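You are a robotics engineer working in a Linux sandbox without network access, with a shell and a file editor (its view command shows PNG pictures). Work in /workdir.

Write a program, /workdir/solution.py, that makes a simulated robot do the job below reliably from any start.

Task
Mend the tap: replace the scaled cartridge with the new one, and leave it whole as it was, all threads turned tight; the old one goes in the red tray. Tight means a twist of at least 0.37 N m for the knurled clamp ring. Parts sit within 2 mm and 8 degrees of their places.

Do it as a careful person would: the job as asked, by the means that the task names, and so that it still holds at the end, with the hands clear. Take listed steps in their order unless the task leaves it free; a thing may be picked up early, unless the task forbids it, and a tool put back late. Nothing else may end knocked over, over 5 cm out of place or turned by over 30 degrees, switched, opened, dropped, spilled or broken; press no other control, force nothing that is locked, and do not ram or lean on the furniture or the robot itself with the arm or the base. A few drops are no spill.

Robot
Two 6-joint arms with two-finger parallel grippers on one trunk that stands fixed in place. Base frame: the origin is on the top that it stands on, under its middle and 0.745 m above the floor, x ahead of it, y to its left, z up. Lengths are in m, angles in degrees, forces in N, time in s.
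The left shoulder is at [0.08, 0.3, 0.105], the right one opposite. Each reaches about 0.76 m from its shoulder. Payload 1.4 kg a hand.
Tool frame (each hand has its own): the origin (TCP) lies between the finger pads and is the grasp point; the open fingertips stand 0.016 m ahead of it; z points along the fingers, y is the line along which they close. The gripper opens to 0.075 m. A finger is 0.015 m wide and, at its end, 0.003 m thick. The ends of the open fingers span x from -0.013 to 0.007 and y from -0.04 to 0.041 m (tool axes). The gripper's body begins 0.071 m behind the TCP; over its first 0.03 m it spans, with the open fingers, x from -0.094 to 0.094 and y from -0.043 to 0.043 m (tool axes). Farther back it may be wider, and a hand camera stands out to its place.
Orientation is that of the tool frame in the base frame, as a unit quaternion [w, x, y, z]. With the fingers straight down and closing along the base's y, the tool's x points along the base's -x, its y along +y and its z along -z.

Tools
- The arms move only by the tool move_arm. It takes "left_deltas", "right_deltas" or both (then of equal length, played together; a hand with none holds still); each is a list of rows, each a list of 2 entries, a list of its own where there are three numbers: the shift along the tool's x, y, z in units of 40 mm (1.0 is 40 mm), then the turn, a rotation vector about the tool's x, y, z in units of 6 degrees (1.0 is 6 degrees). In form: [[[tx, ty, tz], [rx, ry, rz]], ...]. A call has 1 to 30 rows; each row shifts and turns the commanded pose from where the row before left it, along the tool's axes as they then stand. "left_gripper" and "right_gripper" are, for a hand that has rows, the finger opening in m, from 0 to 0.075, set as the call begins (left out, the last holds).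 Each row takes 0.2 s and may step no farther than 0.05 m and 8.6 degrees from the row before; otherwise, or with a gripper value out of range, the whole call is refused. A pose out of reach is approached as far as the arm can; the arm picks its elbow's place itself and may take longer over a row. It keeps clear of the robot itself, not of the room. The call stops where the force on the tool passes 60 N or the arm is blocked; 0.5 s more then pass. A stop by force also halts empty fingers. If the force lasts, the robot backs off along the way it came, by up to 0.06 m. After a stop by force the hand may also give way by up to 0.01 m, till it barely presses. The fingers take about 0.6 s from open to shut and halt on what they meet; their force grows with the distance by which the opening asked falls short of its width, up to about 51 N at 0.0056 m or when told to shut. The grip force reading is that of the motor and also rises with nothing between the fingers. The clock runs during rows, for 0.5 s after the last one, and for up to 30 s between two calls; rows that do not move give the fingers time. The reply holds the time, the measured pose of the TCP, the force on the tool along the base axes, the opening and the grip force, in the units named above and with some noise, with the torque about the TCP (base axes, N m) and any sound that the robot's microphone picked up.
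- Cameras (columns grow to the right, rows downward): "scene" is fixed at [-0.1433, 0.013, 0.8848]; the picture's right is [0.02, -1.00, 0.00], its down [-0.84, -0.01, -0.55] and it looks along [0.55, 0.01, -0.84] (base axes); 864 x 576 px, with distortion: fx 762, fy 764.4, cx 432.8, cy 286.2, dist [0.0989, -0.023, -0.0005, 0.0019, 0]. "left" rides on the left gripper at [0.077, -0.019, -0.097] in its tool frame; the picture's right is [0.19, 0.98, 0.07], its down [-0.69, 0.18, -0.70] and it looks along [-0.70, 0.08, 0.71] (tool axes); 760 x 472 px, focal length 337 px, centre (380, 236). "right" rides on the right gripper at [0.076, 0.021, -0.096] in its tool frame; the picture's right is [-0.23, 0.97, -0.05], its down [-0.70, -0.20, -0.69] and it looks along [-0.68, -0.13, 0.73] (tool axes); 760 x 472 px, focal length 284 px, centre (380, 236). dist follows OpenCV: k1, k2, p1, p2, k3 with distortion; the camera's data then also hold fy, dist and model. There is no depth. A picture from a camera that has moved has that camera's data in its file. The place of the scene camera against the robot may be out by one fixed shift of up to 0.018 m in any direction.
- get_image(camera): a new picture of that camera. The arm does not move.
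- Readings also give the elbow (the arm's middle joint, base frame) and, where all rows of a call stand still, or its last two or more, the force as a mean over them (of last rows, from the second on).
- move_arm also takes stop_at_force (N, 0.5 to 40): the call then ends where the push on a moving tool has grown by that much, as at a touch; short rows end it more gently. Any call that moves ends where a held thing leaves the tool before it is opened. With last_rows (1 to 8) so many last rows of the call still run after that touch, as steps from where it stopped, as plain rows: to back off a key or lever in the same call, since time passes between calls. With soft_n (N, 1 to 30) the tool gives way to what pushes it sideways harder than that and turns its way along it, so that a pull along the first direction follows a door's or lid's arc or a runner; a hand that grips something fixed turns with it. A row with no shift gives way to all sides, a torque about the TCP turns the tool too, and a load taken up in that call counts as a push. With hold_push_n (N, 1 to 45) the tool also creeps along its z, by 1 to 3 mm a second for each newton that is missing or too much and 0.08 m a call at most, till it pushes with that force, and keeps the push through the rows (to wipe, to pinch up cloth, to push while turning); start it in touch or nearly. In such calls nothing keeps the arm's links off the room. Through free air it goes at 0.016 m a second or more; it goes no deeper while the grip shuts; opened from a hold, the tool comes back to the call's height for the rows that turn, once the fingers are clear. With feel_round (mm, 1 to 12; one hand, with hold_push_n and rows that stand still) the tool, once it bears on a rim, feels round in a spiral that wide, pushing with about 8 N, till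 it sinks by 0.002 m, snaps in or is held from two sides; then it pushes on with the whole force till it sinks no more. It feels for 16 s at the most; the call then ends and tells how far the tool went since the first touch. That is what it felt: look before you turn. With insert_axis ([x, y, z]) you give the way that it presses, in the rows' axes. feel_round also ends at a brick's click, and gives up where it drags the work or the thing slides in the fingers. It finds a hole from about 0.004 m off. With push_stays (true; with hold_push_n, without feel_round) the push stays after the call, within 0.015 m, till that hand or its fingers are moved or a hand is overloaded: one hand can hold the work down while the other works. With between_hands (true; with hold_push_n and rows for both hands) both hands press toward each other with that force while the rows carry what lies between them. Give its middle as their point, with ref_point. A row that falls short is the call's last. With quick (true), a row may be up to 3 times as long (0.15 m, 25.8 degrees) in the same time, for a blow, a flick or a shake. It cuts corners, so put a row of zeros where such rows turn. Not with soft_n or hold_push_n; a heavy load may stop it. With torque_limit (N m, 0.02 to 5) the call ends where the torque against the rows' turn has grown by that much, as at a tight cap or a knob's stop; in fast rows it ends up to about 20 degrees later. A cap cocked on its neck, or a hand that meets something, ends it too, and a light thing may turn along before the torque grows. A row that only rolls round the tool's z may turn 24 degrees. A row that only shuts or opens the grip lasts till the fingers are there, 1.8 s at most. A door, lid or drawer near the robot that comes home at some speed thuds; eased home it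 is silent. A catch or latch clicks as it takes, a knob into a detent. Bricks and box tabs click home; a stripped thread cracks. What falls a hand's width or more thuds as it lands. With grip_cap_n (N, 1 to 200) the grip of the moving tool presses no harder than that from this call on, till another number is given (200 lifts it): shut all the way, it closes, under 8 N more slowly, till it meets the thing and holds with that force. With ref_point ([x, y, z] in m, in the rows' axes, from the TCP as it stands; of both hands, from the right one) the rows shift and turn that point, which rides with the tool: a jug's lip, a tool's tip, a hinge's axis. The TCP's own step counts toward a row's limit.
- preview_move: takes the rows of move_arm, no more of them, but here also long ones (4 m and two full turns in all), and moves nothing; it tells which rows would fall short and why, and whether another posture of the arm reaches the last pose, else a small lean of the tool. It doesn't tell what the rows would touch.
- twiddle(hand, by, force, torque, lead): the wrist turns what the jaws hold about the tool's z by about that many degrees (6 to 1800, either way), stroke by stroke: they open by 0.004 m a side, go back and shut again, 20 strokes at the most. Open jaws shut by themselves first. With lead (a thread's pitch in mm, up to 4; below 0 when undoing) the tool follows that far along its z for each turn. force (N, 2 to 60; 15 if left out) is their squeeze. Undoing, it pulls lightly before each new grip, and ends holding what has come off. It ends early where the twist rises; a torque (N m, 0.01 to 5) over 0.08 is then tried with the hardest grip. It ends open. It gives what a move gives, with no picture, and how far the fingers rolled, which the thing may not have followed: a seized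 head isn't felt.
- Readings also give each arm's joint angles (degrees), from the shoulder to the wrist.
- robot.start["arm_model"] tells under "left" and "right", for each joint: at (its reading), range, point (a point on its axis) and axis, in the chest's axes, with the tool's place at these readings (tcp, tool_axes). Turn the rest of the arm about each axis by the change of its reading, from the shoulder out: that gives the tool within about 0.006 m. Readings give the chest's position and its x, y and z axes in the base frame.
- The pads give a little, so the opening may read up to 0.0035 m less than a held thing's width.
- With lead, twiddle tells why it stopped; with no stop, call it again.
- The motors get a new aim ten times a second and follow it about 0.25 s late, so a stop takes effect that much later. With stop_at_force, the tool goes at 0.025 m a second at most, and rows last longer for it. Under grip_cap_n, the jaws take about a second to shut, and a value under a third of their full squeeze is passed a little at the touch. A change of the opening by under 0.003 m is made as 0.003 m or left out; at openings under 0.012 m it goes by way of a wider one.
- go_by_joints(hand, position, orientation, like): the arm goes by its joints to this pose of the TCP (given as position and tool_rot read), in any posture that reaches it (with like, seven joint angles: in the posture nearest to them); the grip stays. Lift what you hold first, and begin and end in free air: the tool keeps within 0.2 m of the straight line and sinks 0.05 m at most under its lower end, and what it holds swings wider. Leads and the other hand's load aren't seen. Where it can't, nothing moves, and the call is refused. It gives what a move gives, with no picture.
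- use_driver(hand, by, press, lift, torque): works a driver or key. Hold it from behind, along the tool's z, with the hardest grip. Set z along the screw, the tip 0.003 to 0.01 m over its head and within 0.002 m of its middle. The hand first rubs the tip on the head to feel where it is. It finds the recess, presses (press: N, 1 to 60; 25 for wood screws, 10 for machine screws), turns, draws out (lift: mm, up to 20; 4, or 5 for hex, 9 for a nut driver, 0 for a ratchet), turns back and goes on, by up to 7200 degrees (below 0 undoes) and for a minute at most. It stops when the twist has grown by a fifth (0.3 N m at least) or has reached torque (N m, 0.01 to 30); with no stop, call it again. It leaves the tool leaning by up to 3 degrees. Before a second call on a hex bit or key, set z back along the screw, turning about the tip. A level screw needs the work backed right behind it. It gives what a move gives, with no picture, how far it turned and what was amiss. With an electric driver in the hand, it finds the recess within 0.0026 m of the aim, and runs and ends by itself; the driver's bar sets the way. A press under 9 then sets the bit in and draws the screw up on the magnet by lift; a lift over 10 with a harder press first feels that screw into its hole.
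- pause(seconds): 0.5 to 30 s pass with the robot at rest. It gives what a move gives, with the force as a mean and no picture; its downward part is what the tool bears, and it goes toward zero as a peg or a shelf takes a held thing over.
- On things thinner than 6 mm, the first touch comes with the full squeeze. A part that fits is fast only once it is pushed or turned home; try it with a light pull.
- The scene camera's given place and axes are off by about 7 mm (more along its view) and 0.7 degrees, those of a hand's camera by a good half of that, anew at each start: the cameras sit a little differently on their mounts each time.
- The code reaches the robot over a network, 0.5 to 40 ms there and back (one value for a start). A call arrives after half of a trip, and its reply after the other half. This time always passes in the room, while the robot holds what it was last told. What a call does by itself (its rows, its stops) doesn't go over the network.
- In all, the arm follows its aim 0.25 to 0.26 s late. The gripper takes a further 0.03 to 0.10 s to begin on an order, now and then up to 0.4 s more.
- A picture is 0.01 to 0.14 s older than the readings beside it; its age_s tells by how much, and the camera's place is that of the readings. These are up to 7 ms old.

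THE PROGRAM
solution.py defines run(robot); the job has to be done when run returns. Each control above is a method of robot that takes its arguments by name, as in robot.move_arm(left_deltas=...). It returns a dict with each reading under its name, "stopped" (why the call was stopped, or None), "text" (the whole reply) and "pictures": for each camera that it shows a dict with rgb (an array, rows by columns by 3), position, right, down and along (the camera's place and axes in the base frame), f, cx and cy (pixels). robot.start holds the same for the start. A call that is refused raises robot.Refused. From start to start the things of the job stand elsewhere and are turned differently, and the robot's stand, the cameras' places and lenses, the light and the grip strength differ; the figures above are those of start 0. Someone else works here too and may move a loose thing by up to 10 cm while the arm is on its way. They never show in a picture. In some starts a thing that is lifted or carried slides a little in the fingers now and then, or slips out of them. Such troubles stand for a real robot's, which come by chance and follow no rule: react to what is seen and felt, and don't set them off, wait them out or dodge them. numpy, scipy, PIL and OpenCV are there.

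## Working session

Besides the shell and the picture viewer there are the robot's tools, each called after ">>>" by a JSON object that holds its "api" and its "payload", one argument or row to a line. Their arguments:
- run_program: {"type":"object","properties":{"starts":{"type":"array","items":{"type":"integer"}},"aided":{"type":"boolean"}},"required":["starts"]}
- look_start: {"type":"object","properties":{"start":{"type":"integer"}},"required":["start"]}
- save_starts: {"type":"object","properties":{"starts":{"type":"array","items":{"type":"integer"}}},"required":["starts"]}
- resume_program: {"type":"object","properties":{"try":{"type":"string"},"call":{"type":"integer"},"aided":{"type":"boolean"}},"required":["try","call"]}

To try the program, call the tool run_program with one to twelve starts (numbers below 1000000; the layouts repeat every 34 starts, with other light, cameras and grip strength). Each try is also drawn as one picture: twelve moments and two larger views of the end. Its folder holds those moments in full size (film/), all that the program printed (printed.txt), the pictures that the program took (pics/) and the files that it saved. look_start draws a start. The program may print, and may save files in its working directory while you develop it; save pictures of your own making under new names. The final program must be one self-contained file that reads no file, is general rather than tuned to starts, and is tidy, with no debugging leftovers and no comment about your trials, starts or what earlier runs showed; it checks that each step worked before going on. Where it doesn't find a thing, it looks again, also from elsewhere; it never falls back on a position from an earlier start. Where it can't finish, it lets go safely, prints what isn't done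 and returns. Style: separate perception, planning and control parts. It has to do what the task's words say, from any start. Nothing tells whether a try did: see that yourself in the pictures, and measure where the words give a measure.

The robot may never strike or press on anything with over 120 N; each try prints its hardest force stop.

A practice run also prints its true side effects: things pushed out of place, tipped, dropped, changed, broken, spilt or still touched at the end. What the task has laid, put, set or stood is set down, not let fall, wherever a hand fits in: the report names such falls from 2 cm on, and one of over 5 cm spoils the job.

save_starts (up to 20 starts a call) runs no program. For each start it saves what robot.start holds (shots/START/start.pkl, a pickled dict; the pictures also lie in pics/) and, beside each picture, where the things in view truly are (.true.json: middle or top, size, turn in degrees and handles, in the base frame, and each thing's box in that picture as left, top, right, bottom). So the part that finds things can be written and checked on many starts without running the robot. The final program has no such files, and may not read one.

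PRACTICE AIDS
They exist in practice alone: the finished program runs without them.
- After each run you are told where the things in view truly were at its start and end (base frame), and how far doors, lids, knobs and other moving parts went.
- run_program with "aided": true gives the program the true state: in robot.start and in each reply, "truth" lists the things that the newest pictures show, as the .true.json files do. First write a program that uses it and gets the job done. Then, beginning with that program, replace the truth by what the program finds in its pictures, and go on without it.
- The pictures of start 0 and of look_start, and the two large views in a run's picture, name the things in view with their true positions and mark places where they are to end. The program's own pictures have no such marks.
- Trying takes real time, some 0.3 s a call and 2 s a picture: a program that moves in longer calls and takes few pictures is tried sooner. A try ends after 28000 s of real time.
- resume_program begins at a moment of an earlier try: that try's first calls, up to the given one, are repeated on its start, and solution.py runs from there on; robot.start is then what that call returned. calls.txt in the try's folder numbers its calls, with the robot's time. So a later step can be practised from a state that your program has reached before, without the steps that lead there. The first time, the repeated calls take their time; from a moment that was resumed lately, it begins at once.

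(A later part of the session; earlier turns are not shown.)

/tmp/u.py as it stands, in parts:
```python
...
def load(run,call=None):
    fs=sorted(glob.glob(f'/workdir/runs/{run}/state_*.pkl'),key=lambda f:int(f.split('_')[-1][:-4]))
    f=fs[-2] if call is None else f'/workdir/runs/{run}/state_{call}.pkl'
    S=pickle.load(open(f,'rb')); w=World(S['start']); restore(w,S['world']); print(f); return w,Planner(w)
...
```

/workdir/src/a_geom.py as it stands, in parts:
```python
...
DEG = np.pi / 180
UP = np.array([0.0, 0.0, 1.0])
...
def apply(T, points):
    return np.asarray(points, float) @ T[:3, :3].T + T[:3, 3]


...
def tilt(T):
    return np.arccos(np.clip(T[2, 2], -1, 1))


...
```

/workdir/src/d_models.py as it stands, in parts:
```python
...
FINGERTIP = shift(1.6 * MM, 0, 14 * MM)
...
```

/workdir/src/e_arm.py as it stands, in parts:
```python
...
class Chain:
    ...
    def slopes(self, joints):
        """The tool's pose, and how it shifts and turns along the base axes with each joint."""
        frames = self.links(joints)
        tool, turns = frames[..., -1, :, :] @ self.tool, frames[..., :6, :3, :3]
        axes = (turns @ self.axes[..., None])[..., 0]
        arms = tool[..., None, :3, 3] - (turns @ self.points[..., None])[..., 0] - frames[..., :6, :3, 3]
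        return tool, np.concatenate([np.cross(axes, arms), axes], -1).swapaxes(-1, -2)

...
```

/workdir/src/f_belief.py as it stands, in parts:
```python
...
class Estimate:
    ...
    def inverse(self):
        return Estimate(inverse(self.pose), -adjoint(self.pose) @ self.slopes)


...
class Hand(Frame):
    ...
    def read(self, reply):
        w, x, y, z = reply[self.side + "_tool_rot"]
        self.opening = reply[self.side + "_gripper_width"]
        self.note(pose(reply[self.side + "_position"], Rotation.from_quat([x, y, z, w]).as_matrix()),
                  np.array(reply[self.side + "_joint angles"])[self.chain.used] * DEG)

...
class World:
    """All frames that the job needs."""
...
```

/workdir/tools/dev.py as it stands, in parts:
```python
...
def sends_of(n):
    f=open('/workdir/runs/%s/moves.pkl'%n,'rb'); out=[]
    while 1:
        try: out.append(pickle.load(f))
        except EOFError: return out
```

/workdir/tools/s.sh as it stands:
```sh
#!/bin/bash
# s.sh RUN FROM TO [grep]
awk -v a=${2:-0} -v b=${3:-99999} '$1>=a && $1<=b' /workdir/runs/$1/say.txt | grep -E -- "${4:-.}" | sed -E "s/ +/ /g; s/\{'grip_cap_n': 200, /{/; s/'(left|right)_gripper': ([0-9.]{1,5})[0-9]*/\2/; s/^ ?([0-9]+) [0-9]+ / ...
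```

>>> {"api": "run_program", "payload": {
  "starts": [102,103,104,105,106,107,116,117,126,127,128,129],
  "aided": true
}}

```text
start 102: the program ran to its end; ended at 758 s after 546 calls; force stops 1, the hardest at 60 N; side effects: none; picture: runs/035_start102/film.png
truly, at the start (base frame, m): spare basin mixer middle [0.307, 0.074, 0.055], turned -125.0 degrees; new cartridge middle [0.359, 0.284, 0.033], turned -17.0 degrees; dome cover middle [0.333, 0.056, 0.115], turned -125.0 degrees; mixer lever middle [0.306, 0.075, 0.152], turned -125.0 degrees; lever plug middle [0.333, 0.056, 0.162], turned -125.0 degrees; red tray top [0.148, -0.054, -0.001], turned -131.0 degrees; grey spares tray middle [0.431, 0.299, 0.001], turned -123.0 degrees; orange t-shirt middle [0.337, -0.19, 0.017], its own corners (two of the hem, then the upper outer ends) [[0.39, -0.205, -0.002], [0.33, -0.192, -0.004], [0.352, -0.121, -0.004], [0.296, -0.306, -0.004]], the middle of its top edge [0.279, -0.187, -0.003], 22% lying open; mixer leaflet middle [0.59, 0.073, 0.127], turned -128.0 degrees; red tray middle [0.148, -0.054, 0.009], turned -131.0 degrees
truly, at the end (base frame, m): spare basin mixer middle [0.307, 0.074, 0.055], turned -125.0 degrees; dome cover middle [0.333, 0.056, 0.115], turned -125.0 degrees; mixer lever middle [0.306, 0.074, 0.152], turned -124.0 degrees; lever plug middle [0.333, 0.056, 0.162], turned -124.0 degrees; scaled cartridge middle [0.163, -0.05, 0.033], turned 179.0 degrees; red tray top [0.148, -0.054, -0.001], turned -131.0 degrees; grey spares tray middle [0.432, 0.299, 0.001], turned -123.0 degrees; orange t-shirt middle [0.337, -0.19, 0.016], its own corners (two of the hem, then the upper outer ends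) [[0.39, -0.204, -0.002], [0.33, -0.192, -0.004], [0.352, -0.122, -0.004], [0.296, -0.305, -0.004]], the middle of its top edge [0.28, -0.187, -0.004], 22% lying open; mixer leaflet middle [0.59, 0.073, 0.127], turned -128.0 degrees; red tray middle [0.148, -0.054, 0.009], turned -131.0 degrees
Trouble: stopped in row 3 (left hand): the force on the tool passed its limit at 60 N (the readings are from after the stop); the commanded pose is now the measured one
Trouble: the lever does not snap into place
The tap is mended.

start 103: the program ran to its end; ended at 624 s after 440 calls; force stops 0; side effects: none; picture: runs/035_start103/film.png
truly, at the start (base frame, m): spare basin mixer middle [0.229, 0.077, 0.053], turned -103.0 degrees; new cartridge middle [0.17, 0.27, 0.031], turned 84.0 degrees; dome cover middle [0.26, 0.07, 0.113], turned -103.0 degrees; mixer lever middle [0.228, 0.078, 0.15], turned -103.0 degrees; lever plug middle [0.26, 0.07, 0.16], turned -103.0 degrees; red tray top [0.276, -0.106, -0.003], turned -90.0 degrees; mixer leaflet middle [0.527, 0.263, 0.125], turned -92.0 degrees; grey spares tray middle [0.267, 0.294, -0.001], turned -94.0 degrees; orange t-shirt middle [0.524, -0.137, 0.015], its own corners (two of the hem, then the upper outer ends) [[0.573, -0.112, -0.004], [0.52, -0.143, -0.006], [0.489, -0.077, -0.006], [0.572, -0.25, -0.006]], the middle of its top edge [0.48, -0.174, -0.005], 22% lying open; red tray middle [0.276, -0.106, 0.007], turned -90.0 degrees
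truly, at the end (base frame, m): spare basin mixer middle [0.229, 0.078, 0.053], turned -103.0 degrees; dome cover middle [0.26, 0.071, 0.113], turned -105.0 degrees; mixer lever middle [0.228, 0.078, 0.15], turned -102.0 degrees; lever plug middle [0.26, 0.071, 0.16], turned -102.0 degrees; scaled cartridge middle [0.264, -0.127, 0.031], turned -159.0 degrees; red tray top [0.276, -0.106, -0.003], turned -90.0 degrees; grey spares tray middle [0.267, 0.294, -0.001], turned -94.0 degrees; mixer leaflet middle [0.527, 0.263, 0.125], turned -92.0 degrees; red tray middle [0.276, -0.106, 0.007], turned -90.0 degrees; orange t-shirt middle [0.524, -0.137, 0.015], its own corners (two of the hem, then the upper outer ends) [[0.573, -0.112, -0.004], [0.52, -0.143, -0.006], [0.489, -0.077, -0.006], [0.572, -0.25, -0.006]], the middle of its top edge [0.48, -0.174, -0.005], 22% lying open
The tap is mended.

start 104: the program ran to its end; ended at 586 s after 401 calls; force stops 0; side effects: none; picture: runs/035_start104/film.png
truly, at the start (base frame, m): spare basin mixer middle [0.334, 0.132, 0.051], turned -115.0 degrees; new cartridge middle [0.219, 0.317, 0.029], turned -60.0 degrees; dome cover middle [0.363, 0.118, 0.111], turned -115.0 degrees; mixer lever middle [0.333, 0.133, 0.148], turned -115.0 degrees; lever plug middle [0.363, 0.118, 0.158], turned -115.0 degrees; red tray top [0.316, -0.099, -0.005], turned -74.0 degrees; mixer leaflet middle [0.544, 0.254, 0.123], turned -84.0 degrees; grey spares tray middle [0.271, 0.372, -0.003], turned -77.0 degrees; red tray middle [0.316, -0.099, 0.005], turned -74.0 degrees; orange t-shirt middle [0.534, -0.066, 0.013], its own corners (two of the hem, then the upper outer ends) [[0.583, -0.041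, -0.006], [0.53, -0.072, -0.008], [0.498, -0.006, -0.008], [0.583, -0.179, -0.008]], the middle of its top edge [0.49, -0.103, -0.007], 22% lying open
truly, at the end (base frame, m): spare basin mixer middle [0.343, 0.136, 0.051], turned -125.0 degrees; dome cover middle [0.369, 0.118, 0.111], turned -126.0 degrees; mixer lever middle [0.342, 0.138, 0.148], turned -127.0 degrees; lever plug middle [0.369, 0.118, 0.158], turned -127.0 degrees; scaled cartridge middle [0.314, -0.095, 0.029], turned -140.0 degrees; red tray top [0.316, -0.099, -0.005], turned -74.0 degrees; grey spares tray middle [0.271, 0.372, -0.003], turned -77.0 degrees; mixer leaflet middle [0.544, 0.254, 0.123], turned -84.0 degrees; red tray middle [0.316, -0.099, 0.005], turned -74.0 degrees; orange t-shirt middle [0.534, -0.066, 0.013], its own corners (two of the hem, then the upper outer ends) [[0.583, -0.041, -0.006], [0.53, -0.072, -0.008], [0.498, -0.006, -0.008], [0.583, -0.179, -0.008]], the middle of its top edge [0.49, -0.103, -0.007], 22% lying open
The tap is mended.

start 105: the program ran to its end; ended at 568 s after 387 calls; force stops 0; side effects: none; picture: runs/035_start105/film.png
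truly, at the start (base frame, m): spare basin mixer middle [0.36, 0.126, 0.053], turned -84.0 degrees; new cartridge middle [0.24, 0.309, 0.031], turned -108.0 degrees; dome cover middle [0.392, 0.129, 0.114], turned -84.0 degrees; mixer lever middle [0.359, 0.126, 0.15], turned -84.0 degrees; lever plug middle [0.392, 0.129, 0.16], turned -84.0 degrees; red tray top [0.342, -0.089, -0.003], turned -94.0 degrees; grey spares tray middle [0.301, 0.375, -0.001], turned -87.0 degrees; mixer leaflet middle [0.589, 0.242, 0.126], turned -90.0 degrees; red tray middle [0.342, -0.089, 0.007], turned -94.0 degrees; orange t-shirt middle [0.559, -0.079, 0.015], its own corners (two of the hem, then the upper outer ends) [[0.61, -0.057, -0.004], [0.555, -0.085, -0.005], [0.528, -0.016, -0.006], [0.6, -0.195, -0.005]], the middle of its top edge [0.513, -0.113, -0.005], 22% lying open
truly, at the end (base frame, m): spare basin mixer middle [0.36, 0.125, 0.053], turned -83.0 degrees; dome cover middle [0.392, 0.129, 0.114], turned -83.0 degrees; mixer lever middle [0.359, 0.125, 0.15], turned -84.0 degrees; lever plug middle [0.392, 0.129, 0.16], turned -84.0 degrees; grey spares tray middle [0.301, 0.375, -0.001], turned -87.0 degrees; mixer leaflet middle [0.589, 0.242, 0.126], turned -90.0 degrees; red tray middle [0.342, -0.089, 0.007], turned -94.0 degrees; orange t-shirt middle [0.559, -0.079, 0.015], its own corners (two of the hem, then the upper outer ends) [[0.61, -0.057, -0.004], [0.555, -0.085, -0.005], [0.528, -0.016, -0.006], [0.6, -0.195, -0.005]], the middle of its top edge [0.513, -0.113, -0.005], 22% lying open
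The tap is mended.

start 106: the program ran to its end; ended at 592 s after 416 calls; force stops 0; side effects: none; picture: runs/035_start106/film.png
truly, at the start (base frame, m): spare basin mixer middle [0.257, 0.004, 0.056], turned -133.0 degrees; new cartridge middle [0.331, 0.178, 0.034], turned -121.0 degrees; dome cover middle [0.28, -0.018, 0.117], turned -133.0 degrees; mixer lever middle [0.256, 0.005, 0.153], turned -133.0 degrees; lever plug middle [0.28, -0.018, 0.163], turned -133.0 degrees; red tray top [0.17, -0.161, 0.0], turned -142.0 degrees; orange t-shirt middle [0.307, -0.302, 0.018], its own corners (two of the hem, then the upper outer ends) [[0.36, -0.319, -0.001], [0.3, -0.304, -0.002], [0.324, -0.235, -0.003], [0.262, -0.417, -0.002]], the middle of its top edge [0.25, -0.298, -0.002], 22% lying open; grey spares tray middle [0.412, 0.184, 0.002], turned -110.0 degrees; red tray middle [0.17, -0.161, 0.01], turned -142.0 degrees; mixer leaflet middle [0.551, -0.08, 0.129], turned -134.0 degrees
truly, at the end (base frame, m): spare basin mixer middle [0.257, 0.005, 0.056], turned -133.0 degrees; dome cover middle [0.28, -0.017, 0.117], turned -133.0 degrees; mixer lever middle [0.256, 0.006, 0.153], turned -133.0 degrees; lever plug middle [0.28, -0.017, 0.163], turned -133.0 degrees; scaled cartridge middle [0.184, -0.161, 0.034], turned -162.0 degrees; red tray top [0.17, -0.161, 0.0], turned -142.0 degrees; orange t-shirt middle [0.307, -0.302, 0.018], its own corners (two of the hem, then the upper outer ends) [[0.36, -0.319, -0.001], [0.3, -0.304, -0.002], [0.324, -0.235, -0.003], [0.262, -0.417, -0.002]], the middle of its top edge [0.25, -0.298, -0.002], 22% lying open; grey spares tray middle [0.412, 0.184, 0.002],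 turned -110.0 degrees; red tray middle [0.17, -0.161, 0.01], turned -142.0 degrees; mixer leaflet middle [0.551, -0.08, 0.129], turned -134.0 degrees
The tap is mended.

start 107: the program ran to its end; ended at 589 s after 423 calls; force stops 1, the hardest at 60 N; side effects: none; picture: runs/035_start107/film.png
truly, at the start (base frame, m): spare basin mixer middle [0.219, 0.19, 0.054], turned -95.0 degrees; new cartridge middle [0.185, 0.355, 0.032], turned -102.0 degrees; dome cover middle [0.251, 0.187, 0.115], turned -95.0 degrees; mixer lever middle [0.218, 0.19, 0.151], turned -95.0 degrees; lever plug middle [0.251, 0.187, 0.161], turned -95.0 degrees; red tray top [0.315, -0.016, -0.002], turned -78.0 degrees; mixer leaflet middle [0.526, 0.36, 0.127], turned -89.0 degrees; grey spares tray middle [0.27, 0.4, 0.0], turned -85.0 degrees; red tray middle [0.315, -0.016, 0.008], turned -78.0 degrees; orange t-shirt middle [0.543, 0.004, 0.016], its own corners (two of the hem, then the upper outer ends) [[0.591, 0.031, -0.003], [0.54, -0.002, -0.004], [0.506, 0.063, -0.005], [0.596, -0.107, -0.004]], the middle of its top edge [0.501, -0.034, -0.004], 22% lying open
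truly, at the end (base frame, m): spare basin mixer middle [0.219, 0.19, 0.054], turned -95.0 degrees; dome cover middle [0.251, 0.187, 0.115], turned -95.0 degrees; mixer lever middle [0.218, 0.19, 0.151], turned -95.0 degrees; lever plug middle [0.251, 0.187, 0.161], turned -95.0 degrees; scaled cartridge middle [0.313, -0.014, 0.032], turned -140.0 degrees; red tray top [0.315, -0.016, -0.002], turned -78.0 degrees; grey spares tray middle [0.27, 0.4, 0.0], turned -85.0 degrees; mixer leaflet middle [0.526, 0.36, 0.127], turned -89.0 degrees; red tray middle [0.315, -0.016, 0.008], turned -78.0 degrees
Trouble: the new cartridge is not where it was
Trouble: stopped in row 5 (left hand): the force on the tool passed its limit at 60 N (the readings are from after the stop); the commanded pose is now the measured one
The tap is mended.

start 116: the program ran to its end; ended at 645 s after 458 calls; force stops 1, the hardest at 60 N; side effects: none; picture: runs/035_start116/film.png
truly, at the start (base frame, m): spare basin mixer middle [0.308, 0.1, 0.052], turned -88.0 degrees; new cartridge middle [0.17, 0.32, 0.03], turned 154.0 degrees; dome cover middle [0.34, 0.101, 0.112], turned -88.0 degrees; mixer lever middle [0.307, 0.1, 0.149], turned -88.0 degrees; lever plug middle [0.34, 0.101, 0.158], turned -88.0 degrees; red tray top [0.357, -0.066, -0.004], turned -80.0 degrees; mixer leaflet middle [0.535, 0.294, 0.124], turned -83.0 degrees; grey spares tray middle [0.261, 0.355, -0.002], turned -85.0 degrees; red tray middle [0.357, -0.066, 0.006], turned -80.0 degrees; orange t-shirt middle [0.563, -0.073, 0.013], its own corners (two of the hem, then the upper outer ends) [[0.611, -0.045, -0.005], [0.56, -0.079, -0.007], [0.525, -0.014, -0.007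], [0.617, -0.183, -0.007]], the middle of its top edge [0.521, -0.112, -0.007], 22% lying open
truly, at the end (base frame, m): spare basin mixer middle [0.308, 0.1, 0.052], turned -88.0 degrees; dome cover middle [0.34, 0.101, 0.112], turned -89.0 degrees; mixer lever middle [0.307, 0.1, 0.149], turned -89.0 degrees; lever plug middle [0.34, 0.101, 0.158], turned -89.0 degrees; scaled cartridge middle [0.333, -0.087, 0.03], turned -141.0 degrees; grey spares tray middle [0.261, 0.355, -0.002], turned -85.0 degrees; mixer leaflet middle [0.535, 0.294, 0.124], turned -83.0 degrees; red tray middle [0.357, -0.066, 0.006], turned -80.0 degrees
Trouble: stopped in row 3 (left hand): the force on the tool passed its limit at 60 N (the readings are from after the stop); the commanded pose is now the measured one
The tap is mended.

start 117: the program ran to its end; ended at 646 s after 419 calls; force stops 0; side effects: none; picture: runs/035_start117/film.png
truly, at the start (base frame, m): spare basin mixer middle [0.362, 0.119, 0.052], turned -84.0 degrees; dome cover middle [0.394, 0.122, 0.113], turned -84.0 degrees; mixer lever middle [0.361, 0.118, 0.149], turned -84.0 degrees; lever plug middle [0.394, 0.122, 0.159], turned -84.0 degrees; red tray top [0.362, -0.107, -0.004], turned -46.0 degrees; grey spares tray middle [0.31, 0.38, -0.002], turned -85.0 degrees; mixer leaflet middle [0.573, 0.33, 0.125], turned -81.0 degrees; red tray middle [0.362, -0.107, 0.006], turned -46.0 degrees; orange t-shirt middle [0.605, -0.048, 0.014], its own corners (two of the hem, then the upper outer ends) [[0.652, -0.02, -0.005], [0.601, -0.055, -0.006], [0.566, 0.01, -0.007], [0.66, -0.158, -0.006]], the middle of its top edge [0.563, -0.088, -0.006], 22% lying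 open
truly, at the end (base frame, m): spare basin mixer middle [0.362, 0.119, 0.052], turned -83.0 degrees; dome cover middle [0.394, 0.122, 0.113], turned -82.0 degrees; mixer lever middle [0.361, 0.119, 0.149], turned -84.0 degrees; lever plug middle [0.394, 0.122, 0.159], turned -84.0 degrees; scaled cartridge middle [0.36, -0.102, 0.03], turned -140.0 degrees; red tray top [0.362, -0.107, -0.004], turned -46.0 degrees; grey spares tray middle [0.31, 0.38, -0.002], turned -85.0 degrees; mixer leaflet middle [0.573, 0.33, 0.125], turned -81.0 degrees; red tray middle [0.362, -0.107, 0.006], turned -46.0 degrees
Trouble: the old cartridge slipped out of the fingers
The tap is mended.

start 126: the program ran to its end; ended at 532 s after 366 calls; force stops 0; side effects: none; picture: runs/035_start126/film.png
truly, at the start (base frame, m): spare basin mixer middle [0.196, 0.066, 0.054], turned -85.0 degrees; new cartridge middle [0.184, 0.221, 0.032], turned -99.0 degrees; dome cover middle [0.228, 0.069, 0.115], turned -85.0 degrees; mixer lever middle [0.194, 0.066, 0.151], turned -85.0 degrees; lever plug middle [0.228, 0.069, 0.161], turned -85.0 degrees; red tray top [0.294, -0.089, -0.002], turned -70.0 degrees; mixer leaflet middle [0.538, 0.21, 0.127], turned -94.0 degrees; grey spares tray middle [0.276, 0.255, 0.0], turned -92.0 degrees; orange t-shirt middle [0.508, -0.176, 0.016], its own corners (two of the hem, then the upper outer ends) [[0.56, -0.157, -0.003], [0.503, -0.181, -0.004], [0.48, -0.111, -0.005], [0.542, -0.294, -0.004]], the middle of its top edge [0.459, -0.207, -0.004], 22% lying open; red tray middle [0.294, -0.089, 0.008], turned -70.0 degrees
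truly, at the end (base frame, m): spare basin mixer middle [0.196, 0.067, 0.054], turned -84.0 degrees; dome cover middle [0.228, 0.07, 0.115], turned -83.0 degrees; mixer lever middle [0.195, 0.067, 0.151], turned -84.0 degrees; lever plug middle [0.228, 0.07, 0.161], turned -84.0 degrees; scaled cartridge middle [0.281, -0.118, 0.032], turned -40.0 degrees; grey spares tray middle [0.276, 0.255, 0.0], turned -92.0 degrees; mixer leaflet middle [0.538, 0.21, 0.127], turned -94.0 degrees; orange t-shirt middle [0.508, -0.176, 0.016], its own corners (two of the hem, then the upper outer ends) [[0.56, -0.157, -0.003], [0.503, -0.181, -0.004], [0.48, -0.111, -0.005], [0.542, -0.294, -0.004]], the middle of its top edge [0.459, -0.207, -0.004], 22% lying open; red tray middle [0.294, -0.089, 0.008], turned -70.0 degrees
The tap is mended.

start 127: the program ran to its end; ended at 547 s after 379 calls; force stops 0; side effects: none; picture: runs/035_start127/film.png
truly, at the start (base frame, m): spare basin mixer middle [0.307, 0.082, 0.051], turned -139.0 degrees; new cartridge middle [0.379, 0.29, 0.029], turned 140.0 degrees; dome cover middle [0.328, 0.057, 0.112], turned -139.0 degrees; mixer lever middle [0.306, 0.082, 0.148], turned -139.0 degrees; lever plug middle [0.328, 0.057, 0.158], turned -139.0 degrees; red tray top [0.194, -0.087, -0.005], turned -168.0 degrees; orange t-shirt middle [0.351, -0.222, 0.013], its own corners (two of the hem, then the upper outer ends) [[0.404, -0.24, -0.006], [0.344, -0.223, -0.007], [0.371, -0.155, -0.008], [0.303, -0.335, -0.007]], the middle of its top edge [0.294, -0.215, -0.007], 22% lying open; grey spares tray middle [0.471, 0.245, -0.003], turned -136.0 degrees; red tray middle [0.194, -0.087, 0.005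], turned -168.0 degrees; mixer leaflet middle [0.648, 0.064, 0.124], turned -129.0 degrees
truly, at the end (base frame, m): spare basin mixer middle [0.307, 0.082, 0.051], turned -139.0 degrees; dome cover middle [0.328, 0.058, 0.112], turned -139.0 degrees; mixer lever middle [0.306, 0.083, 0.148], turned -139.0 degrees; lever plug middle [0.328, 0.058, 0.158], turned -139.0 degrees; scaled cartridge middle [0.182, -0.087, 0.029], turned -161.0 degrees; red tray top [0.194, -0.087, -0.005], turned -168.0 degrees; orange t-shirt middle [0.351, -0.222, 0.013], its own corners (two of the hem, then the upper outer ends) [[0.404, -0.24, -0.006], [0.344, -0.223, -0.007], [0.371, -0.155, -0.008], [0.303, -0.335, -0.007]], the middle of its top edge [0.294, -0.215, -0.007], 22% lying open; grey spares tray middle [0.471, 0.245, -0.003], turned -136.0 degrees; red tray middle [0.194, -0.087, 0.005], turned -168.0 degrees
The tap is mended.

start 128: the program ran to its end; ended at 578 s after 369 calls; force stops 0; side effects: none; picture: runs/035_start128/film.png
truly, at the start (base frame, m): spare basin mixer middle [0.295, 0.1, 0.058], turned -157.0 degrees; new cartridge middle [0.381, 0.28, 0.036], turned -161.0 degrees; dome cover middle [0.308, 0.07, 0.119], turned -157.0 degrees; mixer lever middle [0.295, 0.101, 0.155], turned -157.0 degrees; lever plug middle [0.308, 0.07, 0.165], turned -157.0 degrees; red tray top [0.201, -0.1, 0.002], turned -121.0 degrees; orange t-shirt middle [0.379, -0.216, 0.02], its own corners (two of the hem, then the upper outer ends) [[0.432, -0.231, 0.001], [0.372, -0.218, 0.0], [0.395, -0.148, -0.001], [0.336, -0.332, 0.0]], the middle of its top edge [0.321, -0.213, 0.0], 22% lying open; grey spares tray middle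 [0.467, 0.286, 0.004], turned -133.0 degrees; red tray middle [0.201, -0.1, 0.012], turned -121.0 degrees; mixer leaflet middle [0.599, 0.022, 0.131], turned -131.0 degrees
truly, at the end (base frame, m): spare basin mixer middle [0.296, 0.1, 0.058], turned -157.0 degrees; dome cover middle [0.308, 0.07, 0.119], turned -156.0 degrees; mixer lever middle [0.295, 0.101, 0.155], turned -157.0 degrees; lever plug middle [0.308, 0.07, 0.165], turned -157.0 degrees; scaled cartridge middle [0.199, -0.095, 0.036], turned -161.0 degrees; red tray top [0.201, -0.1, 0.002], turned -121.0 degrees; orange t-shirt middle [0.379, -0.216, 0.02], its own corners (two of the hem, then the upper outer ends) [[0.432, -0.231, 0.001], [0.372, -0.218, 0.0], [0.395, -0.148, -0.001], [0.336, -0.332, 0.0]], the middle of its top edge [0.321, -0.213, 0.0], 22% lying open; grey spares tray middle [0.467, 0.286, 0.004], turned -133.0 degrees; red tray middle [0.201, -0.1, 0.012], turned -121.0 degrees
The tap is mended.

start 129: the program ran to its end; ended at 632 s after 405 calls; force stops 0; side effects: none; picture: runs/035_start129/film.png
truly, at the start (base frame, m): spare basin mixer middle [0.266, 0.058, 0.051], turned -86.0 degrees; new cartridge middle [0.187, 0.238, 0.029], turned 57.0 degrees; dome cover middle [0.298, 0.061, 0.112], turned -86.0 degrees; mixer lever middle [0.265, 0.058, 0.148], turned -86.0 degrees; lever plug middle [0.298, 0.061, 0.158], turned -86.0 degrees; mixer leaflet middle [0.516, 0.216, 0.124], turned -86.0 degrees; grey spares tray middle [0.269, 0.282, -0.003], turned -86.0 degrees; red tray middle [0.339, -0.131, 0.005], turned -67.0 degrees; orange t-shirt middle [0.538, -0.115, 0.013], its own corners (two of the hem, then the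 upper outer ends) [[0.586, -0.087, -0.006], [0.535, -0.121, -0.007], [0.5, -0.057, -0.008], [0.593, -0.225, -0.007]], the middle of its top edge [0.496, -0.154, -0.007], 22% lying open
truly, at the end (base frame, m): spare basin mixer middle [0.267, 0.061, 0.051], turned -86.0 degrees; dome cover middle [0.299, 0.063, 0.112], turned -84.0 degrees; mixer lever middle [0.266, 0.061, 0.148], turned -86.0 degrees; lever plug middle [0.299, 0.063, 0.158], turned -86.0 degrees; scaled cartridge middle [0.325, -0.134, 0.029], turned -59.0 degrees; red tray top [0.339, -0.131, -0.005], turned -67.0 degrees; grey spares tray middle [0.269, 0.282, -0.003], turned -86.0 degrees; mixer leaflet middle [0.516, 0.216, 0.124], turned -86.0 degrees; red tray middle [0.339, -0.131, 0.005], turned -67.0 degrees; orange t-shirt middle [0.538, -0.115, 0.013], its own corners (two of the hem, then the upper outer ends) [[0.586, -0.087, -0.006], [0.535, -0.121, -0.007], [0.5, -0.057, -0.008], [0.593, -0.225, -0.007]], the middle of its top edge [0.496, -0.154, -0.007], 22% lying open
Trouble: the lever slipped out of the fingers
The tap is mended.
```

```bash
cd /workdir; cp -r src bak/src_ctx9b; for s in 102 107 116; do echo == $s; c=$(grep 'force on the tool' runs/035_start$s/say.txt | head -1 | awk '{print $1}'); W=150 tools/s.sh 035_start$s $((c-9)) $((c+1)) | cut -c1-150; done; for s in 102 103 104 105 106 107 116 117 126 127 128 129; do echo $s $(grep -E '>snap_home|heard: snap' runs/035_start$s/say.txt | sed -E 's/ +/ /g' | awk '/snap_home/{printf "%s ", $4} /heard/{for(i=1;i<=NF;i++) if($i=="F") printf "[%s %s] ", $1, $(i+3)}'); done
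```

```text
== 102
361 see l tap 0.55/0.55 n395 d[-0.4 -0.3 0 -0.1 0 0.2] err[-17 -1 -2 -0]
361 see l lever 0.59/0.59 n283 d[-0.6 1.2 1.0 -0.1 0.1 -0.3] ontap[-0.4 0.6 1.6 0 0.2 -0.1] TRUE[-0 0 1 0 0 0]
362 see r tap 0.42/0.43 n674 d[0.3 -0.3 -0.3 -0.1 -0.1 0.0] err[-16 -1 -2 -0]
362 see r lever None n0 d[0.0 0 0 0 0 0.0] ontap[-0.4 0.6 1.6 0 0.2 -0.1] TRUE[-0 0 1 0 0 0]
362 >snap_home lever _
363 l 4 {0.025} [327.6 43.8 200.8] w25.1 g0 F [-3 3 -2] Tz0.07 
364 see l tap 0.62/0.62 n255 d[-0.3 -0.6 0 -0.1 0 0.2] err[-16 -1 -2 -0]
365 l 1 [327.2 43.7 192.0] w25.1 g0 F [2 -2 3] Tz-0.02 
366 l 3 [326.5 44.4 188.1] w25.1 g0 F [-2 2 3] Tz0.00 
366 bear miss [-0.6 0.4 1.5 0 0.1 -0.1] 
367 l 7 [324.9 44.0 185.7] w25.1 g0 F [-1 0 16] Tz-0.03 
367 bear miss [-2.4 0.3 -0.8 0.1 0.4 -0.2] 
368 l 3 [323.8 44.5 184.1] w25.1 g0 F [-1 1 18] Tz-0.02 
368 bear miss [-3.5 1.0 -2.3 0.3 0.8 0.0] 
369 l 4 [323.0 45.0 177.9] w25.1 g0 F [-2 1 23] Tz0.00 
369 bear miss [-4.8 2.2 -8.2 1.2 1.8 -0.1] 
370 l 3 [325.5 43.6 187.0] w25.3 g0 F [1 -1 5] Tz-0.01 !! stopped in row 3 (left hand): the force on the tool passed its limit at 60 N (the readings a
371 . go_b l 0 [326.3 43.5 188.1] w25.1 g0 F [1 -2 3] Tz0.00 ## stops so far: 1, the hardest at 60 N
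== 107
340 l 3 [253.9 194.4 172.9] w57.3 g0 F [-1 0 -1] Tz0.00 
341 l 4 {0.075} [232.6 205.2 197.1] w74.9 g0 F [0 1 -0] Tz-0.05 
342 see l tap 0.58/0.57 n263 d[-0.7 -0.5 -0.4 0 0.1 -0.1] err[12 -6 2 -1]
342 see l lever 0.59/0.59 n283 d[0.5 1.5 0.3 -0.3 0.4 -0.3] ontap[0.2 0.7 1.5 -0.2 0.3 -0.1] TRUE[0 0 2 0 0 0]
343 see r tap 0.35/0.35 n683 d[0 -0.2 -0.4 0 0 0.0] err[12 -6 2 -1]
343 see r lever 0.42/0.41 n46 d[-0.4 -0.3 0.3 -0.2 -0.9 0.0] ontap[0.1 0.5 1.7 -0.4 -0.5 -0.0] TRUE[0 0 2 0 0 0]
343 >snap_home lever _
344 l 4 {0.025} [253.8 195.3 179.2] w25.3 g0 F [-2 -1 1] Tz0.03 
345 see l tap 0.62/0.62 n189 d[-0.3 0.7 0.4 0.1 0 0.1] err[12 -6 2 -1]
346 l 1 [254.2 194.8 175.1] w25.3 g0 F [-0 -0 2] Tz0.00 
347 l 1 [254.2 194.9 174.0] w25.3 g0 F [1 -2 2] Tz0.02 
348 l 3 [253.8 195.5 173.0] w25.3 g0 F [1 0 7] Tz-0.02 
348 bear miss [-0.3 0.1 4.3 -0.3 -0.6 -0.1] 
349 l 5 [253.1 196.0 171.9] w25.0 g0 F [-1 1 -0] Tz0.02 !! stopped in row 5 (left hand): the force on the tool passed its limit at 60 N (the readings 
350 . go_b l 0 [253.0 195.2 172.5] w25.0 g0 F [-0 1 -0] Tz0.02 ## stops so far: 1, the hardest at 60 N
== 116
372 see l tap 0.55/0.56 n229 d[-0.3 -0.8 0.5 0 0.0 -0.0] err[-2 2 -0 1]
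372 see l lever 0.64/0.65 n273 d[0.2 1.1 -1.2 0.1 0.5 1.0] ontap[0.1 0.5 1.5 0.1 0.5 1.1] TRUE[0 0 1 0 0 1]
373 see r tap 0.39/0.39 n658 d[0 -0.2 -0.1 0 0 0.0] err[-2 2 0 1]
373 see r lever 0.48/0.48 n70 d[-0.9 0.7 -0.9 0.1 -0.2 0.0] ontap[-0.2 0.9 0.9 0.3 0.4 1.1] TRUE[0 0 1 0 0 1]
373 >snap_home lever _
374 l 4 {0.025} [340.0 99.4 187.7] w25.2 g0 F [-2 0 -1] Tz0.05 
375 see l tap 0.60/0.60 n161 d[-0.9 0.4 0.5 0.1 0 0.1] err[-2 2 0 1]
376 l 1 [341.1 99.1 181.9] w25.2 g0 F [-0 -1 1] Tz0.02 
377 l 1 [339.9 99.8 179.8] w25.2 g0 F [-0 -1 0] Tz0.03 
378 l 3 [338.4 100.6 176.4] w25.2 g0 F [0 -2 4] Tz-0.03 
378 bear miss [-2.0 0.8 0.5 0.4 0.5 -0.1] 
379 l 6 [337.2 101.2 174.3] w25.2 g0 F [-1 0 16] Tz0.03 
379 bear miss [-3.3 1.5 -1.5 0.1 0.8 -0.3] 
380 l 3 [335.4 100.7 172.8] w25.2 g0 F [0 0 20] Tz0.02 
380 bear miss [-5.1 1.0 -2.9 0.6 1.4 -0.3] 
381 l 3 [337.2 99.9 175.2] w25.2 g0 F [0 0 5] Tz-0.04 !! stopped in row 3 (left hand): the force on the tool passed its limit at 60 N (the readings ar
382 . go_b l 0 [337.8 100.1 175.6] w25.2 g0 F [-0 0 0] Tz-0.01 ## stops so far: 1, the hardest at 60 N
102 [304 18]] lever [370 5]] lever lever [535 3]]
103 dome [371 34]] lever [428 34]]
104 [357 14]] [388 14]]
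105 [321 13]] lever [375 20]]
106 dome [342 39]] lever [404 23]]
107 [301 8]] lever [349 -0]] lever [411 19]]
116 [338 7]] lever [381 5]] lever [446 28]]
117 [371 11]] [406 14]]
126 [307 6]] lever [354 22]]
127 [323 10]] lever [367 18]]
128 [311 4]] lever [357 12]]
129 [308 9]] [392 17]]
```

```bash
cd /workdir && for d in runs/035_start* runs/026_start* runs/031_start4[0136]; do awk -v n=$(basename $d) '/>snap_home lever/{on=1; printf "\n%s:", n} on&&/\. move/{f=$0; sub(/.* F \[/,"",f); sub(/\].*/,"",f); split(f,a," "); F=a[3]; s=($0~/snap/)?"S":""; s=s (($0~/!!/)?"!":"")} on&&/bear/{m=$0; sub(/.*miss \[/,"",m); split(m,b," "); printf " %s%s(%s %s %s)",F,s,b[1],b[2],b[3]} on&&/see r/{on=0} on&&/TROUBLE/{on=0}' $d/say.txt; done; echo; W=130 tools/s.sh 035_start102 352 360
```

```text
035_start102: 3(-0.6 0.4 1.5) 16(-2.4 0.3 -0.8) 18(-3.5 1.0 -2.3) 23(-4.8 2.2 -8.2) 5S!(-0.9 -0.4 1.4)
035_start102: 2(0.5 0.0 4.5) 15(-3.1 0.5 -0.2) 19(-4.4 1.8 -6.9) 22(-5.9 2.2 -7.7) 28(-7.5 2.0 -9.1) 29(-7.8 2.1 -9.9) 29(-7.6 2.0 -9.9)
035_start102: 4(-0.8 -0.6 3.2) 16(-4.0 -0.3 -0.7) 18(-5.5 -0.0 -6.9) 21(-7.5 -0.2 -8.9) 29(-8.9 -0.4 -10.0) 31(-10.4 -0.8 -11.3) 31(-10.4 -0.8 -11.4)
035_start103: 5(-1.4 1.7 2.3) 17(-2.1 1.8 1.1) 22(-2.7 3.9 -2.5) 23(-3.4 4.7 -4.3) 29(-4.6 5.0 -5.3) 34S(-4.2 5.5 -6.2)
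035_start105: -0(-0.8 0.8 1.9) 17(-2.1 0.6 -0.6) 20S(-2.1 1.2 -2.0)
035_start106: 4(-1.0 2.2 -1.4) 15(-2.9 2.0 -3.6) 18(-4.8 3.6 -5.4) 23S(-6.0 4.4 -8.1)
035_start107: 7(-0.3 0.1 4.3) -0S!(-0.8 0.1 3.6)
035_start107: 5(-1.8 1.0 2.0) 19S(-3.0 0.6 -0.7)
035_start116: 4(-2.0 0.8 0.5) 16(-3.3 1.5 -1.5) 20(-5.1 1.0 -2.9) 5S!(-2.6 0.4 -0.2)
035_start116: 6(-1.5 0.9 0.8) 15(-2.1 -0.1 -1.0) 21(-3.0 -0.0 -1.8) 23(-5.2 1.0 -7.7) 28S(-5.4 0.2 -8.6)
035_start126: 2(-1.2 0.9 1.9) 18(-1.7 1.5 -0.0) 20(-3.7 2.9 -4.4) 22S(-4.1 2.9 -6.2)
035_start127: 4(-1.9 -0.2 1.8) 14(-4.9 0.7 -1.8) 18S(-6.6 0.9 -5.2)
035_start128: 4(-0.5 0.5 2.4) 12S(-2.3 1.6 -0.6)
026_start16: 2(-1.1 0.4 1.5) 16(-1.0 1.4 -0.3) 18S(-1.8 2.2 -3.5)
026_start17: 5(-1.6 -0.7 1.4) 16(-3.2 -0.2 -1.6) 18S(-3.7 -0.4 -3.5)
026_start18: 6(-0.4 -0.0 1.5) 16(-1.8 -0.1 -0.6) 19S(-2.1 0.3 -2.8)
026_start19: 6(-0.3 1.0 2.7) 16(-0.5 1.7 1.1) 21(-1.3 2.7 -2.5) 24(-3.1 4.0 -4.4) 29S(-2.2 4.2 -5.2)
026_start20: 2(-1.1 2.7 0.3) 15(-2.7 3.9 -1.7) 19(-3.1 4.5 -3.9) 23S(-4.4 6.2 -7.2)
026_start21: 6(-1.2 1.0 0.5) 15(-2.4 2.5 -1.9) 18(-2.5 3.9 -6.4) 23(-4.1 4.5 -8.2) 27(-4.9 5.2 -9.5) 32S(-4.6 5.3 -10.6)
031_start40: 6(-1.3 0.9 2.6) 16S(-1.9 1.4 -0.4)
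031_start41: 6(-1.1 0.6 1.5) 16(-2.1 1.0 -0.5) 22(-4.4 1.9 -3.9) 24(-6.1 2.1 -7.8) 28S(-6.4 1.6 -8.9)
031_start43: 7(0.2 0.1 2.4) 16(-1.7 0.1 0.3) 20S(-2.6 1.6 -2.4)
352 l 3 [326.8 43.0 167.4] w37.2 g51 F [3 -3 7] Tz-0.03 
352 bear miss [-1.8 -0.1 -0.7 -0.2 0.2 -0.1] ontap[-1.8 3.2 -1.7 0.6 0.5 0.1]
353 l 3 [326.4 43.1 166.0] w37.2 g51 F [-2 1 7] Tz0.03 
353 bear miss [-2.3 0.1 -1.3 0 0.6 -0.3] ontap[-1.6 2.6 -3.0 0.2 0.3 0.0]
354 l 3 [325.7 42.8 164.9] w37.2 g51 F [-1 -0 15] Tz-0.01 
354 bear miss [-3.0 -0.2 -1.0 -0.2 0.8 -0.1] ontap[-0.8 2.1 -4.0 0.1 0.1 0.2]
355 l 3 [325.0 43.0 164.1] w37.2 g51 F [-1 -0 18] Tz0.01 
355 bear miss [-3.7 0 -0.6 -0.2 0.8 -0.2] ontap[-0.6 1.4 -4.8 0.1 0.1 0.1]
355 >let_go_on_tap lever
356 l 3 [327.2 42.3 169.0] w37.2 g51 F [2 -2 -0] Tz0.03 
357 l 1 [327.2 42.4 169.1] w37.2 g52 F [-0 -1 -2] Tz-0.01 
358 l 1 {0.056} [327.5 42.3 169.5] w57.2 g0 F [0 0 -2] Tz0.00 
359 l 3 [328.6 42.2 197.2] w57.2 g0 F [1 -2 2] Tz-0.04 
360 l 4 {0.075} [307.1 57.1 217.8] w75.0 g0 F [-1 0 -2] Tz0.00 
```

```bash
cd /workdir && W=190 tools/s.sh 035_start102 518 540 | cut -c1-190; grep -h -o 'heard: .*' runs/035_start*/say.txt | sort | uniq -c
```

```text
518 l 1 [321.6 42.1 174.4] w37.4 g51 F [0 0 -2] Tz-0.01 ## stops so far: 1, the hardest at 60 N
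519 l 1 {0.056} [322.7 40.9 177.0] w56.4 g0 F [1 0 -0] Tz-0.01 ## stops so far: 1, the hardest at 60 N
520 l 3 [325.8 39.4 205.7] w56.4 g0 F [-2 2 -3] Tz0.02 ## stops so far: 1, the hardest at 60 N
521 l 4 {0.075} [300.0 45.9 226.5] w74.5 g0 F [1 -2 0] Tz0.02 ## stops so far: 1, the hardest at 60 N
522 see l tap 0.48/0.50 n240 d[-0.2 2.2 -0.4 0.1 0 0.0] err[-16 -1 0 1]
522 see l lever 0.59/0.60 n279 d[-1.0 -0.3 0.1 -0.3 0.6 1.1] ontap[-0.6 -0.2 2.5 -0.3 0.7 1.0] TRUE[-0 1 1 0 0 1]
523 see r tap 0.42/0.42 n721 d[0.3 -0.2 -0.5 -0.1 0 -0.0] err[-16 -1 0 1]
523 see r lever 0.43/0.23 n44 d[-0.5 0.6 -0.3 -0.2 -0.4 0.0] ontap[-0.8 0.1 2.3 -0.4 0.4 1.0] TRUE[-0 1 1 0 0 1]
523 >snap_home lever _
524 l 4 {0.025} [325.6 41.0 204.0] w25.3 g0 F [-1 -0 0] Tz0.01 ## stops so far: 1, the hardest at 60 N
525 see l tap 0.45/0.51 n242 d[-0.6 0.1 -0.4 0 0 -0.0] err[-16 -1 0 1]
526 l 1 [326.1 40.9 195.8] w25.3 g0 F [2 -1 2] Tz0.00 ## stops so far: 1, the hardest at 60 N
527 l 1 [325.6 42.2 194.4] w25.3 g0 F [-1 0 0] Tz0.00 ## stops so far: 1, the hardest at 60 N
528 l 3 [324.0 41.9 192.3] w25.3 g0 F [-1 0 4] Tz0.01 ## stops so far: 1, the hardest at 60 N
528 bear miss [-0.8 -0.6 3.2 -0.5 0 0.1] 
529 l 10 [320.9 41.7 188.2] w25.3 g0 F [-0 -1 16] Tz-0.02 ## stops so far: 1, the hardest at 60 N
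529 bear miss [-4.0 -0.3 -0.7 -0.2 1.0 -0.6] 
530 l 5 [319.9 41.2 181.9] w25.3 g0 F [-1 1 18] Tz-0.01 ## stops so far: 1, the hardest at 60 N
530 bear miss [-5.5 0 -6.9 0.6 1.8 -0.7] 
531 l 5 [318.2 40.7 179.7] w25.3 g0 F [-1 0 21] Tz0.07 ## stops so far: 1, the hardest at 60 N
531 bear miss [-7.5 -0.2 -8.9 0.6 2.6 -1.0] 
532 l 5 [316.9 40.3 178.5] w25.3 g0 F [1 -2 29] Tz0.02 ## stops so far: 1, the hardest at 60 N
532 bear miss [-8.9 -0.4 -10.0 0.5 2.8 -1.1] 
533 l 4 [315.6 39.6 177.0] w25.3 g0 F [1 -1 31] Tz-0.05 ## stops so far: 1, the hardest at 60 N
533 bear miss [-10.4 -0.8 -11.3 0.4 3.3 -1.3] 
534 l 1 [315.6 39.6 177.0] w25.3 g0 F [-0 -1 31] Tz-0.06 ## stops so far: 1, the hardest at 60 N
534 bear miss [-10.4 -0.8 -11.4 0.4 3.3 -1.3] 
535 l 6 [323.0 40.4 191.5] w25.5 g0 F [-0 2 3] Tz-0.01 ## heard: snap | stops so far: 1, the hardest at 60 N
536 l 4 [323.9 41.7 213.7] w25.3 g0 F [-0 0 -2] Tz0.04 ## stops so far: 1, the hardest at 60 N
537 l 4 {0.075} [299.1 47.2 238.4] w74.9 g0 F [1 -1 1] Tz0.04 ## stops so far: 1, the hardest at 60 N
538 see l tap 0.48/0.48 n220 d[0.8 1.9 -0.1 0.1 -0.1 -0.1] err[-16 -1 0 0]
538 see l lever 0.64/0.64 n279 d[0.1 0 -1.3 -0.1 0.2 0.2] ontap[-0.7 -0.1 2.1 -0.4 0.5 1.2] TRUE[-0 1 -0 0 0 1]
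539 see r tap 0.41/0.40 n725 d[0.2 -0.1 -0.3 0 0 -0.0] err[-16 -1 0 0]
539 see r lever 0.57/0.40 n52 d[-0.8 0.3 -0.9 0.1 -0.3 0.0] ontap[-0.9 0.1 1.8 -0.3 0.3 1.3] TRUE[-0 1 -0 0 0 1]
539 >confirm_seated lever
539 >attempt confirm_discarded old cartridge
539 >confirm_discarded old cartridge
539 >rest right left
540 r 5 [318.0 23.7 29.6] w0.0 g36 F [0 -0 2] Tz-0.03 ## stops so far: 1, the hardest at 60 N
     24 heard: pop
      3 heard: pop | stops so far: 1, the hardest at 60 N
     21 heard: snap
      3 heard: snap | stops so far: 1, the hardest at 60 N
      2 heard: snap | stops so far: 1, the hardest at 60 N | stopped in row 3 (left hand): the force on the tool passed its limit at 60 N (the readings are from after the stop); the commanded pose is now the measured one
      1 heard: snap | stops so far: 1, the hardest at 60 N | stopped in row 5 (left hand): the force on the tool passed its limit at 60 N (the readings are from after the stop); the commanded pose is now the measured one
```

```bash
cd /workdir && sed -n 1,56p src/e_arm.py; cat > /tmp/v.py <<'E'
exec(open('/workdir/tools/dev.py').read())
for s in (102,103,105,106,107,116,126,127,128):
    n='035_start%d'%s; S=pickle.load(open(f'/workdir/runs/{n}/state_0.pkl','rb')); w=World(S['start']); ch=w.left.chain
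    M=[m for m in sends_of(n) if 'snap_home' in m['by'] and 'bear' in m['by']]
    m=max(M,key=lambda m:m['F'][2]); T,J=ch.slopes(m['q'])
    wr=np.r_[-UP,np.cross(T[:3,:3]@FINGERTIP[:3,3],-UP)]
    print(s,m['call'],'F',np.array(m['F']),'q',np.round(m['q']/DEG),'lead',np.round((m['aims'][-1]-m['q'])/DEG,1),'arm mm',np.round(wr@J*1000),'lean %.0f'%(180-tilt(T)/DEG))
print(apply(inverse(ch.tool),ch.points)*1000, ch.low/DEG, ch.high/DEG)
E
export OMP_NUM_THREADS=1 OPENBLAS_NUM_THREADS=1; python3 /tmp/v.py 2>&1 | cut -c1-270
```

```text
# ======================================================================================
# Kinematics of one arm; joint angles and poses may come in stacks
# ======================================================================================

class Chain:
    """The six joints of an arm, from the model that the robot gives."""

    def __init__(self, start, side):
        model = start["arm_model"][side]
        self.used = [k for k, (low, high) in enumerate(model["range"]) if high > low]
        chest = pose(start["chest position"], np.array(start["chest axes"], float).T)
        self.home = np.array(model["at"])[self.used] * DEG
        self.low, self.high = np.array(model["range"])[self.used].T * DEG
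        self.points = apply(chest, np.array(model["point"])[self.used])
        self.axes = unit(np.array(model["axis"])[self.used] @ chest[:3, :3].T)
        self.tool = chest @ pose(model["tcp"], Rotation.from_matrix(np.array(model["tool_axes"]).T).as_matrix())
        self.foot = self.points[0] * [1, 1, 0]
        self.twists = np.zeros((6, 4, 4))
        for twist, point, axis in zip(self.twists, self.points, self.axes):
            twist[:3] = np.c_[skew(axis), np.cross(point, axis)]

    def links(self, joints):
        """How the base and each link have moved from the posture in which the model is given."""
        angles = np.moveaxis(joints - self.home, -1, 0)[..., None, None]
        frames = [np.eye(4) + 0 * angles[0]]
        for twist, angle in zip(self.twists, angles):
            frames.append(frames[-1] @ (np.eye(4) + np.sin(angle) * twist + (1 - np.cos(angle)) * (twist @ twist)))
        return np.stack(frames, -3)

    def forward(self, joints):
        return self.links(joints)[..., -1, :, :] @ self.tool

    def slopes(self, joints):
        """The tool's pose, and how it shifts and turns along the base axes with each joint."""
        frames = self.links(joints)
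        tool, turns = frames[..., -1, :, :] @ self.tool, frames[..., :6, :3, :3]
        axes = (turns @ self.axes[..., None])[..., 0]
        arms = tool[..., None, :3, 3] - (turns @ self.points[..., None])[..., 0] - frames[..., :6, :3, 3]
        return tool, np.concatenate([np.cross(axes, arms), axes], -1).swapaxes(-1, -2)

    def solve(self, targets, near=None, spare=0.0, strictness=0.15):
        """The joint angles that come nearest to a stack of poses, and by how far each falls short."""
        targets = np.reshape(targets, (-1, 4, 4))
        joints = np.zeros((len(targets), 6)) + ([0, 0.1, 1.8, 0.8, np.pi / 2, 0] if near is None else near)
        if near is None:
            away = bearing(targets[:, :3, 3] - self.foot) - bearing(self.tool[:3, 3] - self.foot)
            joints[:, 0] = self.home[0] + away * self.axes[0, 2]
        weights = np.repeat([1, strictness], 3)
        for _ in range(40):
            tool, slopes = self.slopes(joints)
            error = np.c_[(targets - tool)[:, :3, 3], rotation_vector(targets @ inverse(tool))] * weights
            slopes = slopes * weights[:, None]
            pull = (error[:, None] @ slopes)[:, 0]
            free = ~np.where(pull > 0, joints >= self.high - spare, joints <= self.low + spare)
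102 534 F [-0.1 -1.1 31.4] q [ 50.  -5. 104.  44. 108.  32.] lead [-0.3  8.1  9.3 22.7 -5.7 -0.6] arm mm [  0. 351. 373. 121. -27.  -5.] lean 41
103 428 F [ 0.5  0.4 33.9] q [50. -1. 96. 67. 98. 15.] lead [ 0.1  7.3  8.  10.3 -1.8  0.4] arm mm [  0. 278. 285.  36. -13.   2.] lean 20
105 375 F [-0.2  0.4 20.3] q [28. 16. 76. 71. 95. 14.] lead [ 0.2  5.5  4.   4.7 -0.2  0.3] arm mm [  0. 355. 283.  37.  -6.   1.] lean 19
106 342 F [-0.4 -1.3 39.1] q [56. 13. 86. 58. 89.  1.] lead [-0.4 10.6  9.  13.7  0.9  0. ] arm mm [  0. 371. 310.  59.   3.  -1.] lean 23
107 411 F [ 0.9 -0.5 18.7] q [ 34. -15. 106.  77. 107.  45.] lead [-0.1  2.6  3.6  2.5 -1.2 -0.1] arm mm [  0. 198. 267.  21. -22.   3.] lean 21
116 446 F [ 0.6  0.7 27.6] q [ 38.  11.  83.  76. 107.  58.] lead [ 0.   6.5  5.9  4.6 -3.2 -0.2] arm mm [  0. 321. 272.  24. -17.   0.] lean 20
126 354 F [ 0.9 -1.3 21.9] q [ 55.  -6.  99.  70. 101.  39.] lead [ 0.   4.4  4.9  5.8 -1.4  0.2] arm mm [  0. 262. 289.  41.  -4.  -2.] lean 20
127 367 F [-0.5  1.3 17.7] q [45. -1. 97. 51. 90.  4.] lead [-0.2  4.7  4.8  9.4  0.4 -0.2] arm mm [  0. 345. 351. 101.   2.  -2.] lean 33
128 357 F [ 1.2 -1.8 12.4] q [43.  3. 90. 64. 87. -1.] lead [-0.1  3.6  3.4  4.1  0.1 -0.2] arm mm [  0. 320. 306.  58.   7.  -2.] lean 23
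[[ 336.09    3.64   57.63]
 [ 316.69    3.28   16.44]
 [ 207.72    1.56 -224.08]
 [ -43.97   -0.26 -240.27]
 [ -83.46   -0.23 -166.35]
 [ -43.98    0.09 -130.96]] [-148.  -88.    2.  -88.    2. -118.] [173. 118. 175.  88. 178. 118.]
```

```bash
cd /workdir && grep -o 'passed its limit at [0-9]* N' -r runs/*/say.txt runs/*/printed.txt runs/*/calls.txt | sort | uniq -c; grep -n -E '^ *(348|349|350)\b' runs/035_start107/calls.txt | cut -c1-300; ls runs/035_start107/film | head -20
```

```text
      1 runs/025_start14/printed.txt:passed its limit at 60 N
      3 runs/025_start14/say.txt:passed its limit at 60 N
      1 runs/035_start102/printed.txt:passed its limit at 60 N
      3 runs/035_start102/say.txt:passed its limit at 60 N
      1 runs/035_start107/printed.txt:passed its limit at 60 N
      3 runs/035_start107/say.txt:passed its limit at 60 N
      1 runs/035_start116/printed.txt:passed its limit at 60 N
      3 runs/035_start116/say.txt:passed its limit at 60 N
348:348 504.2 s move_arm
349:349 505.8 s move_arm
350:350 506.5 s go_by_joints
00_0s.png
01_13s.png
02_55s.png
03_79s.png
04_103s.png
05_147s.png
06_187s.png
07_252s.png
08_313s.png
09_395s.png
10_546s.png
11_589s.png
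```

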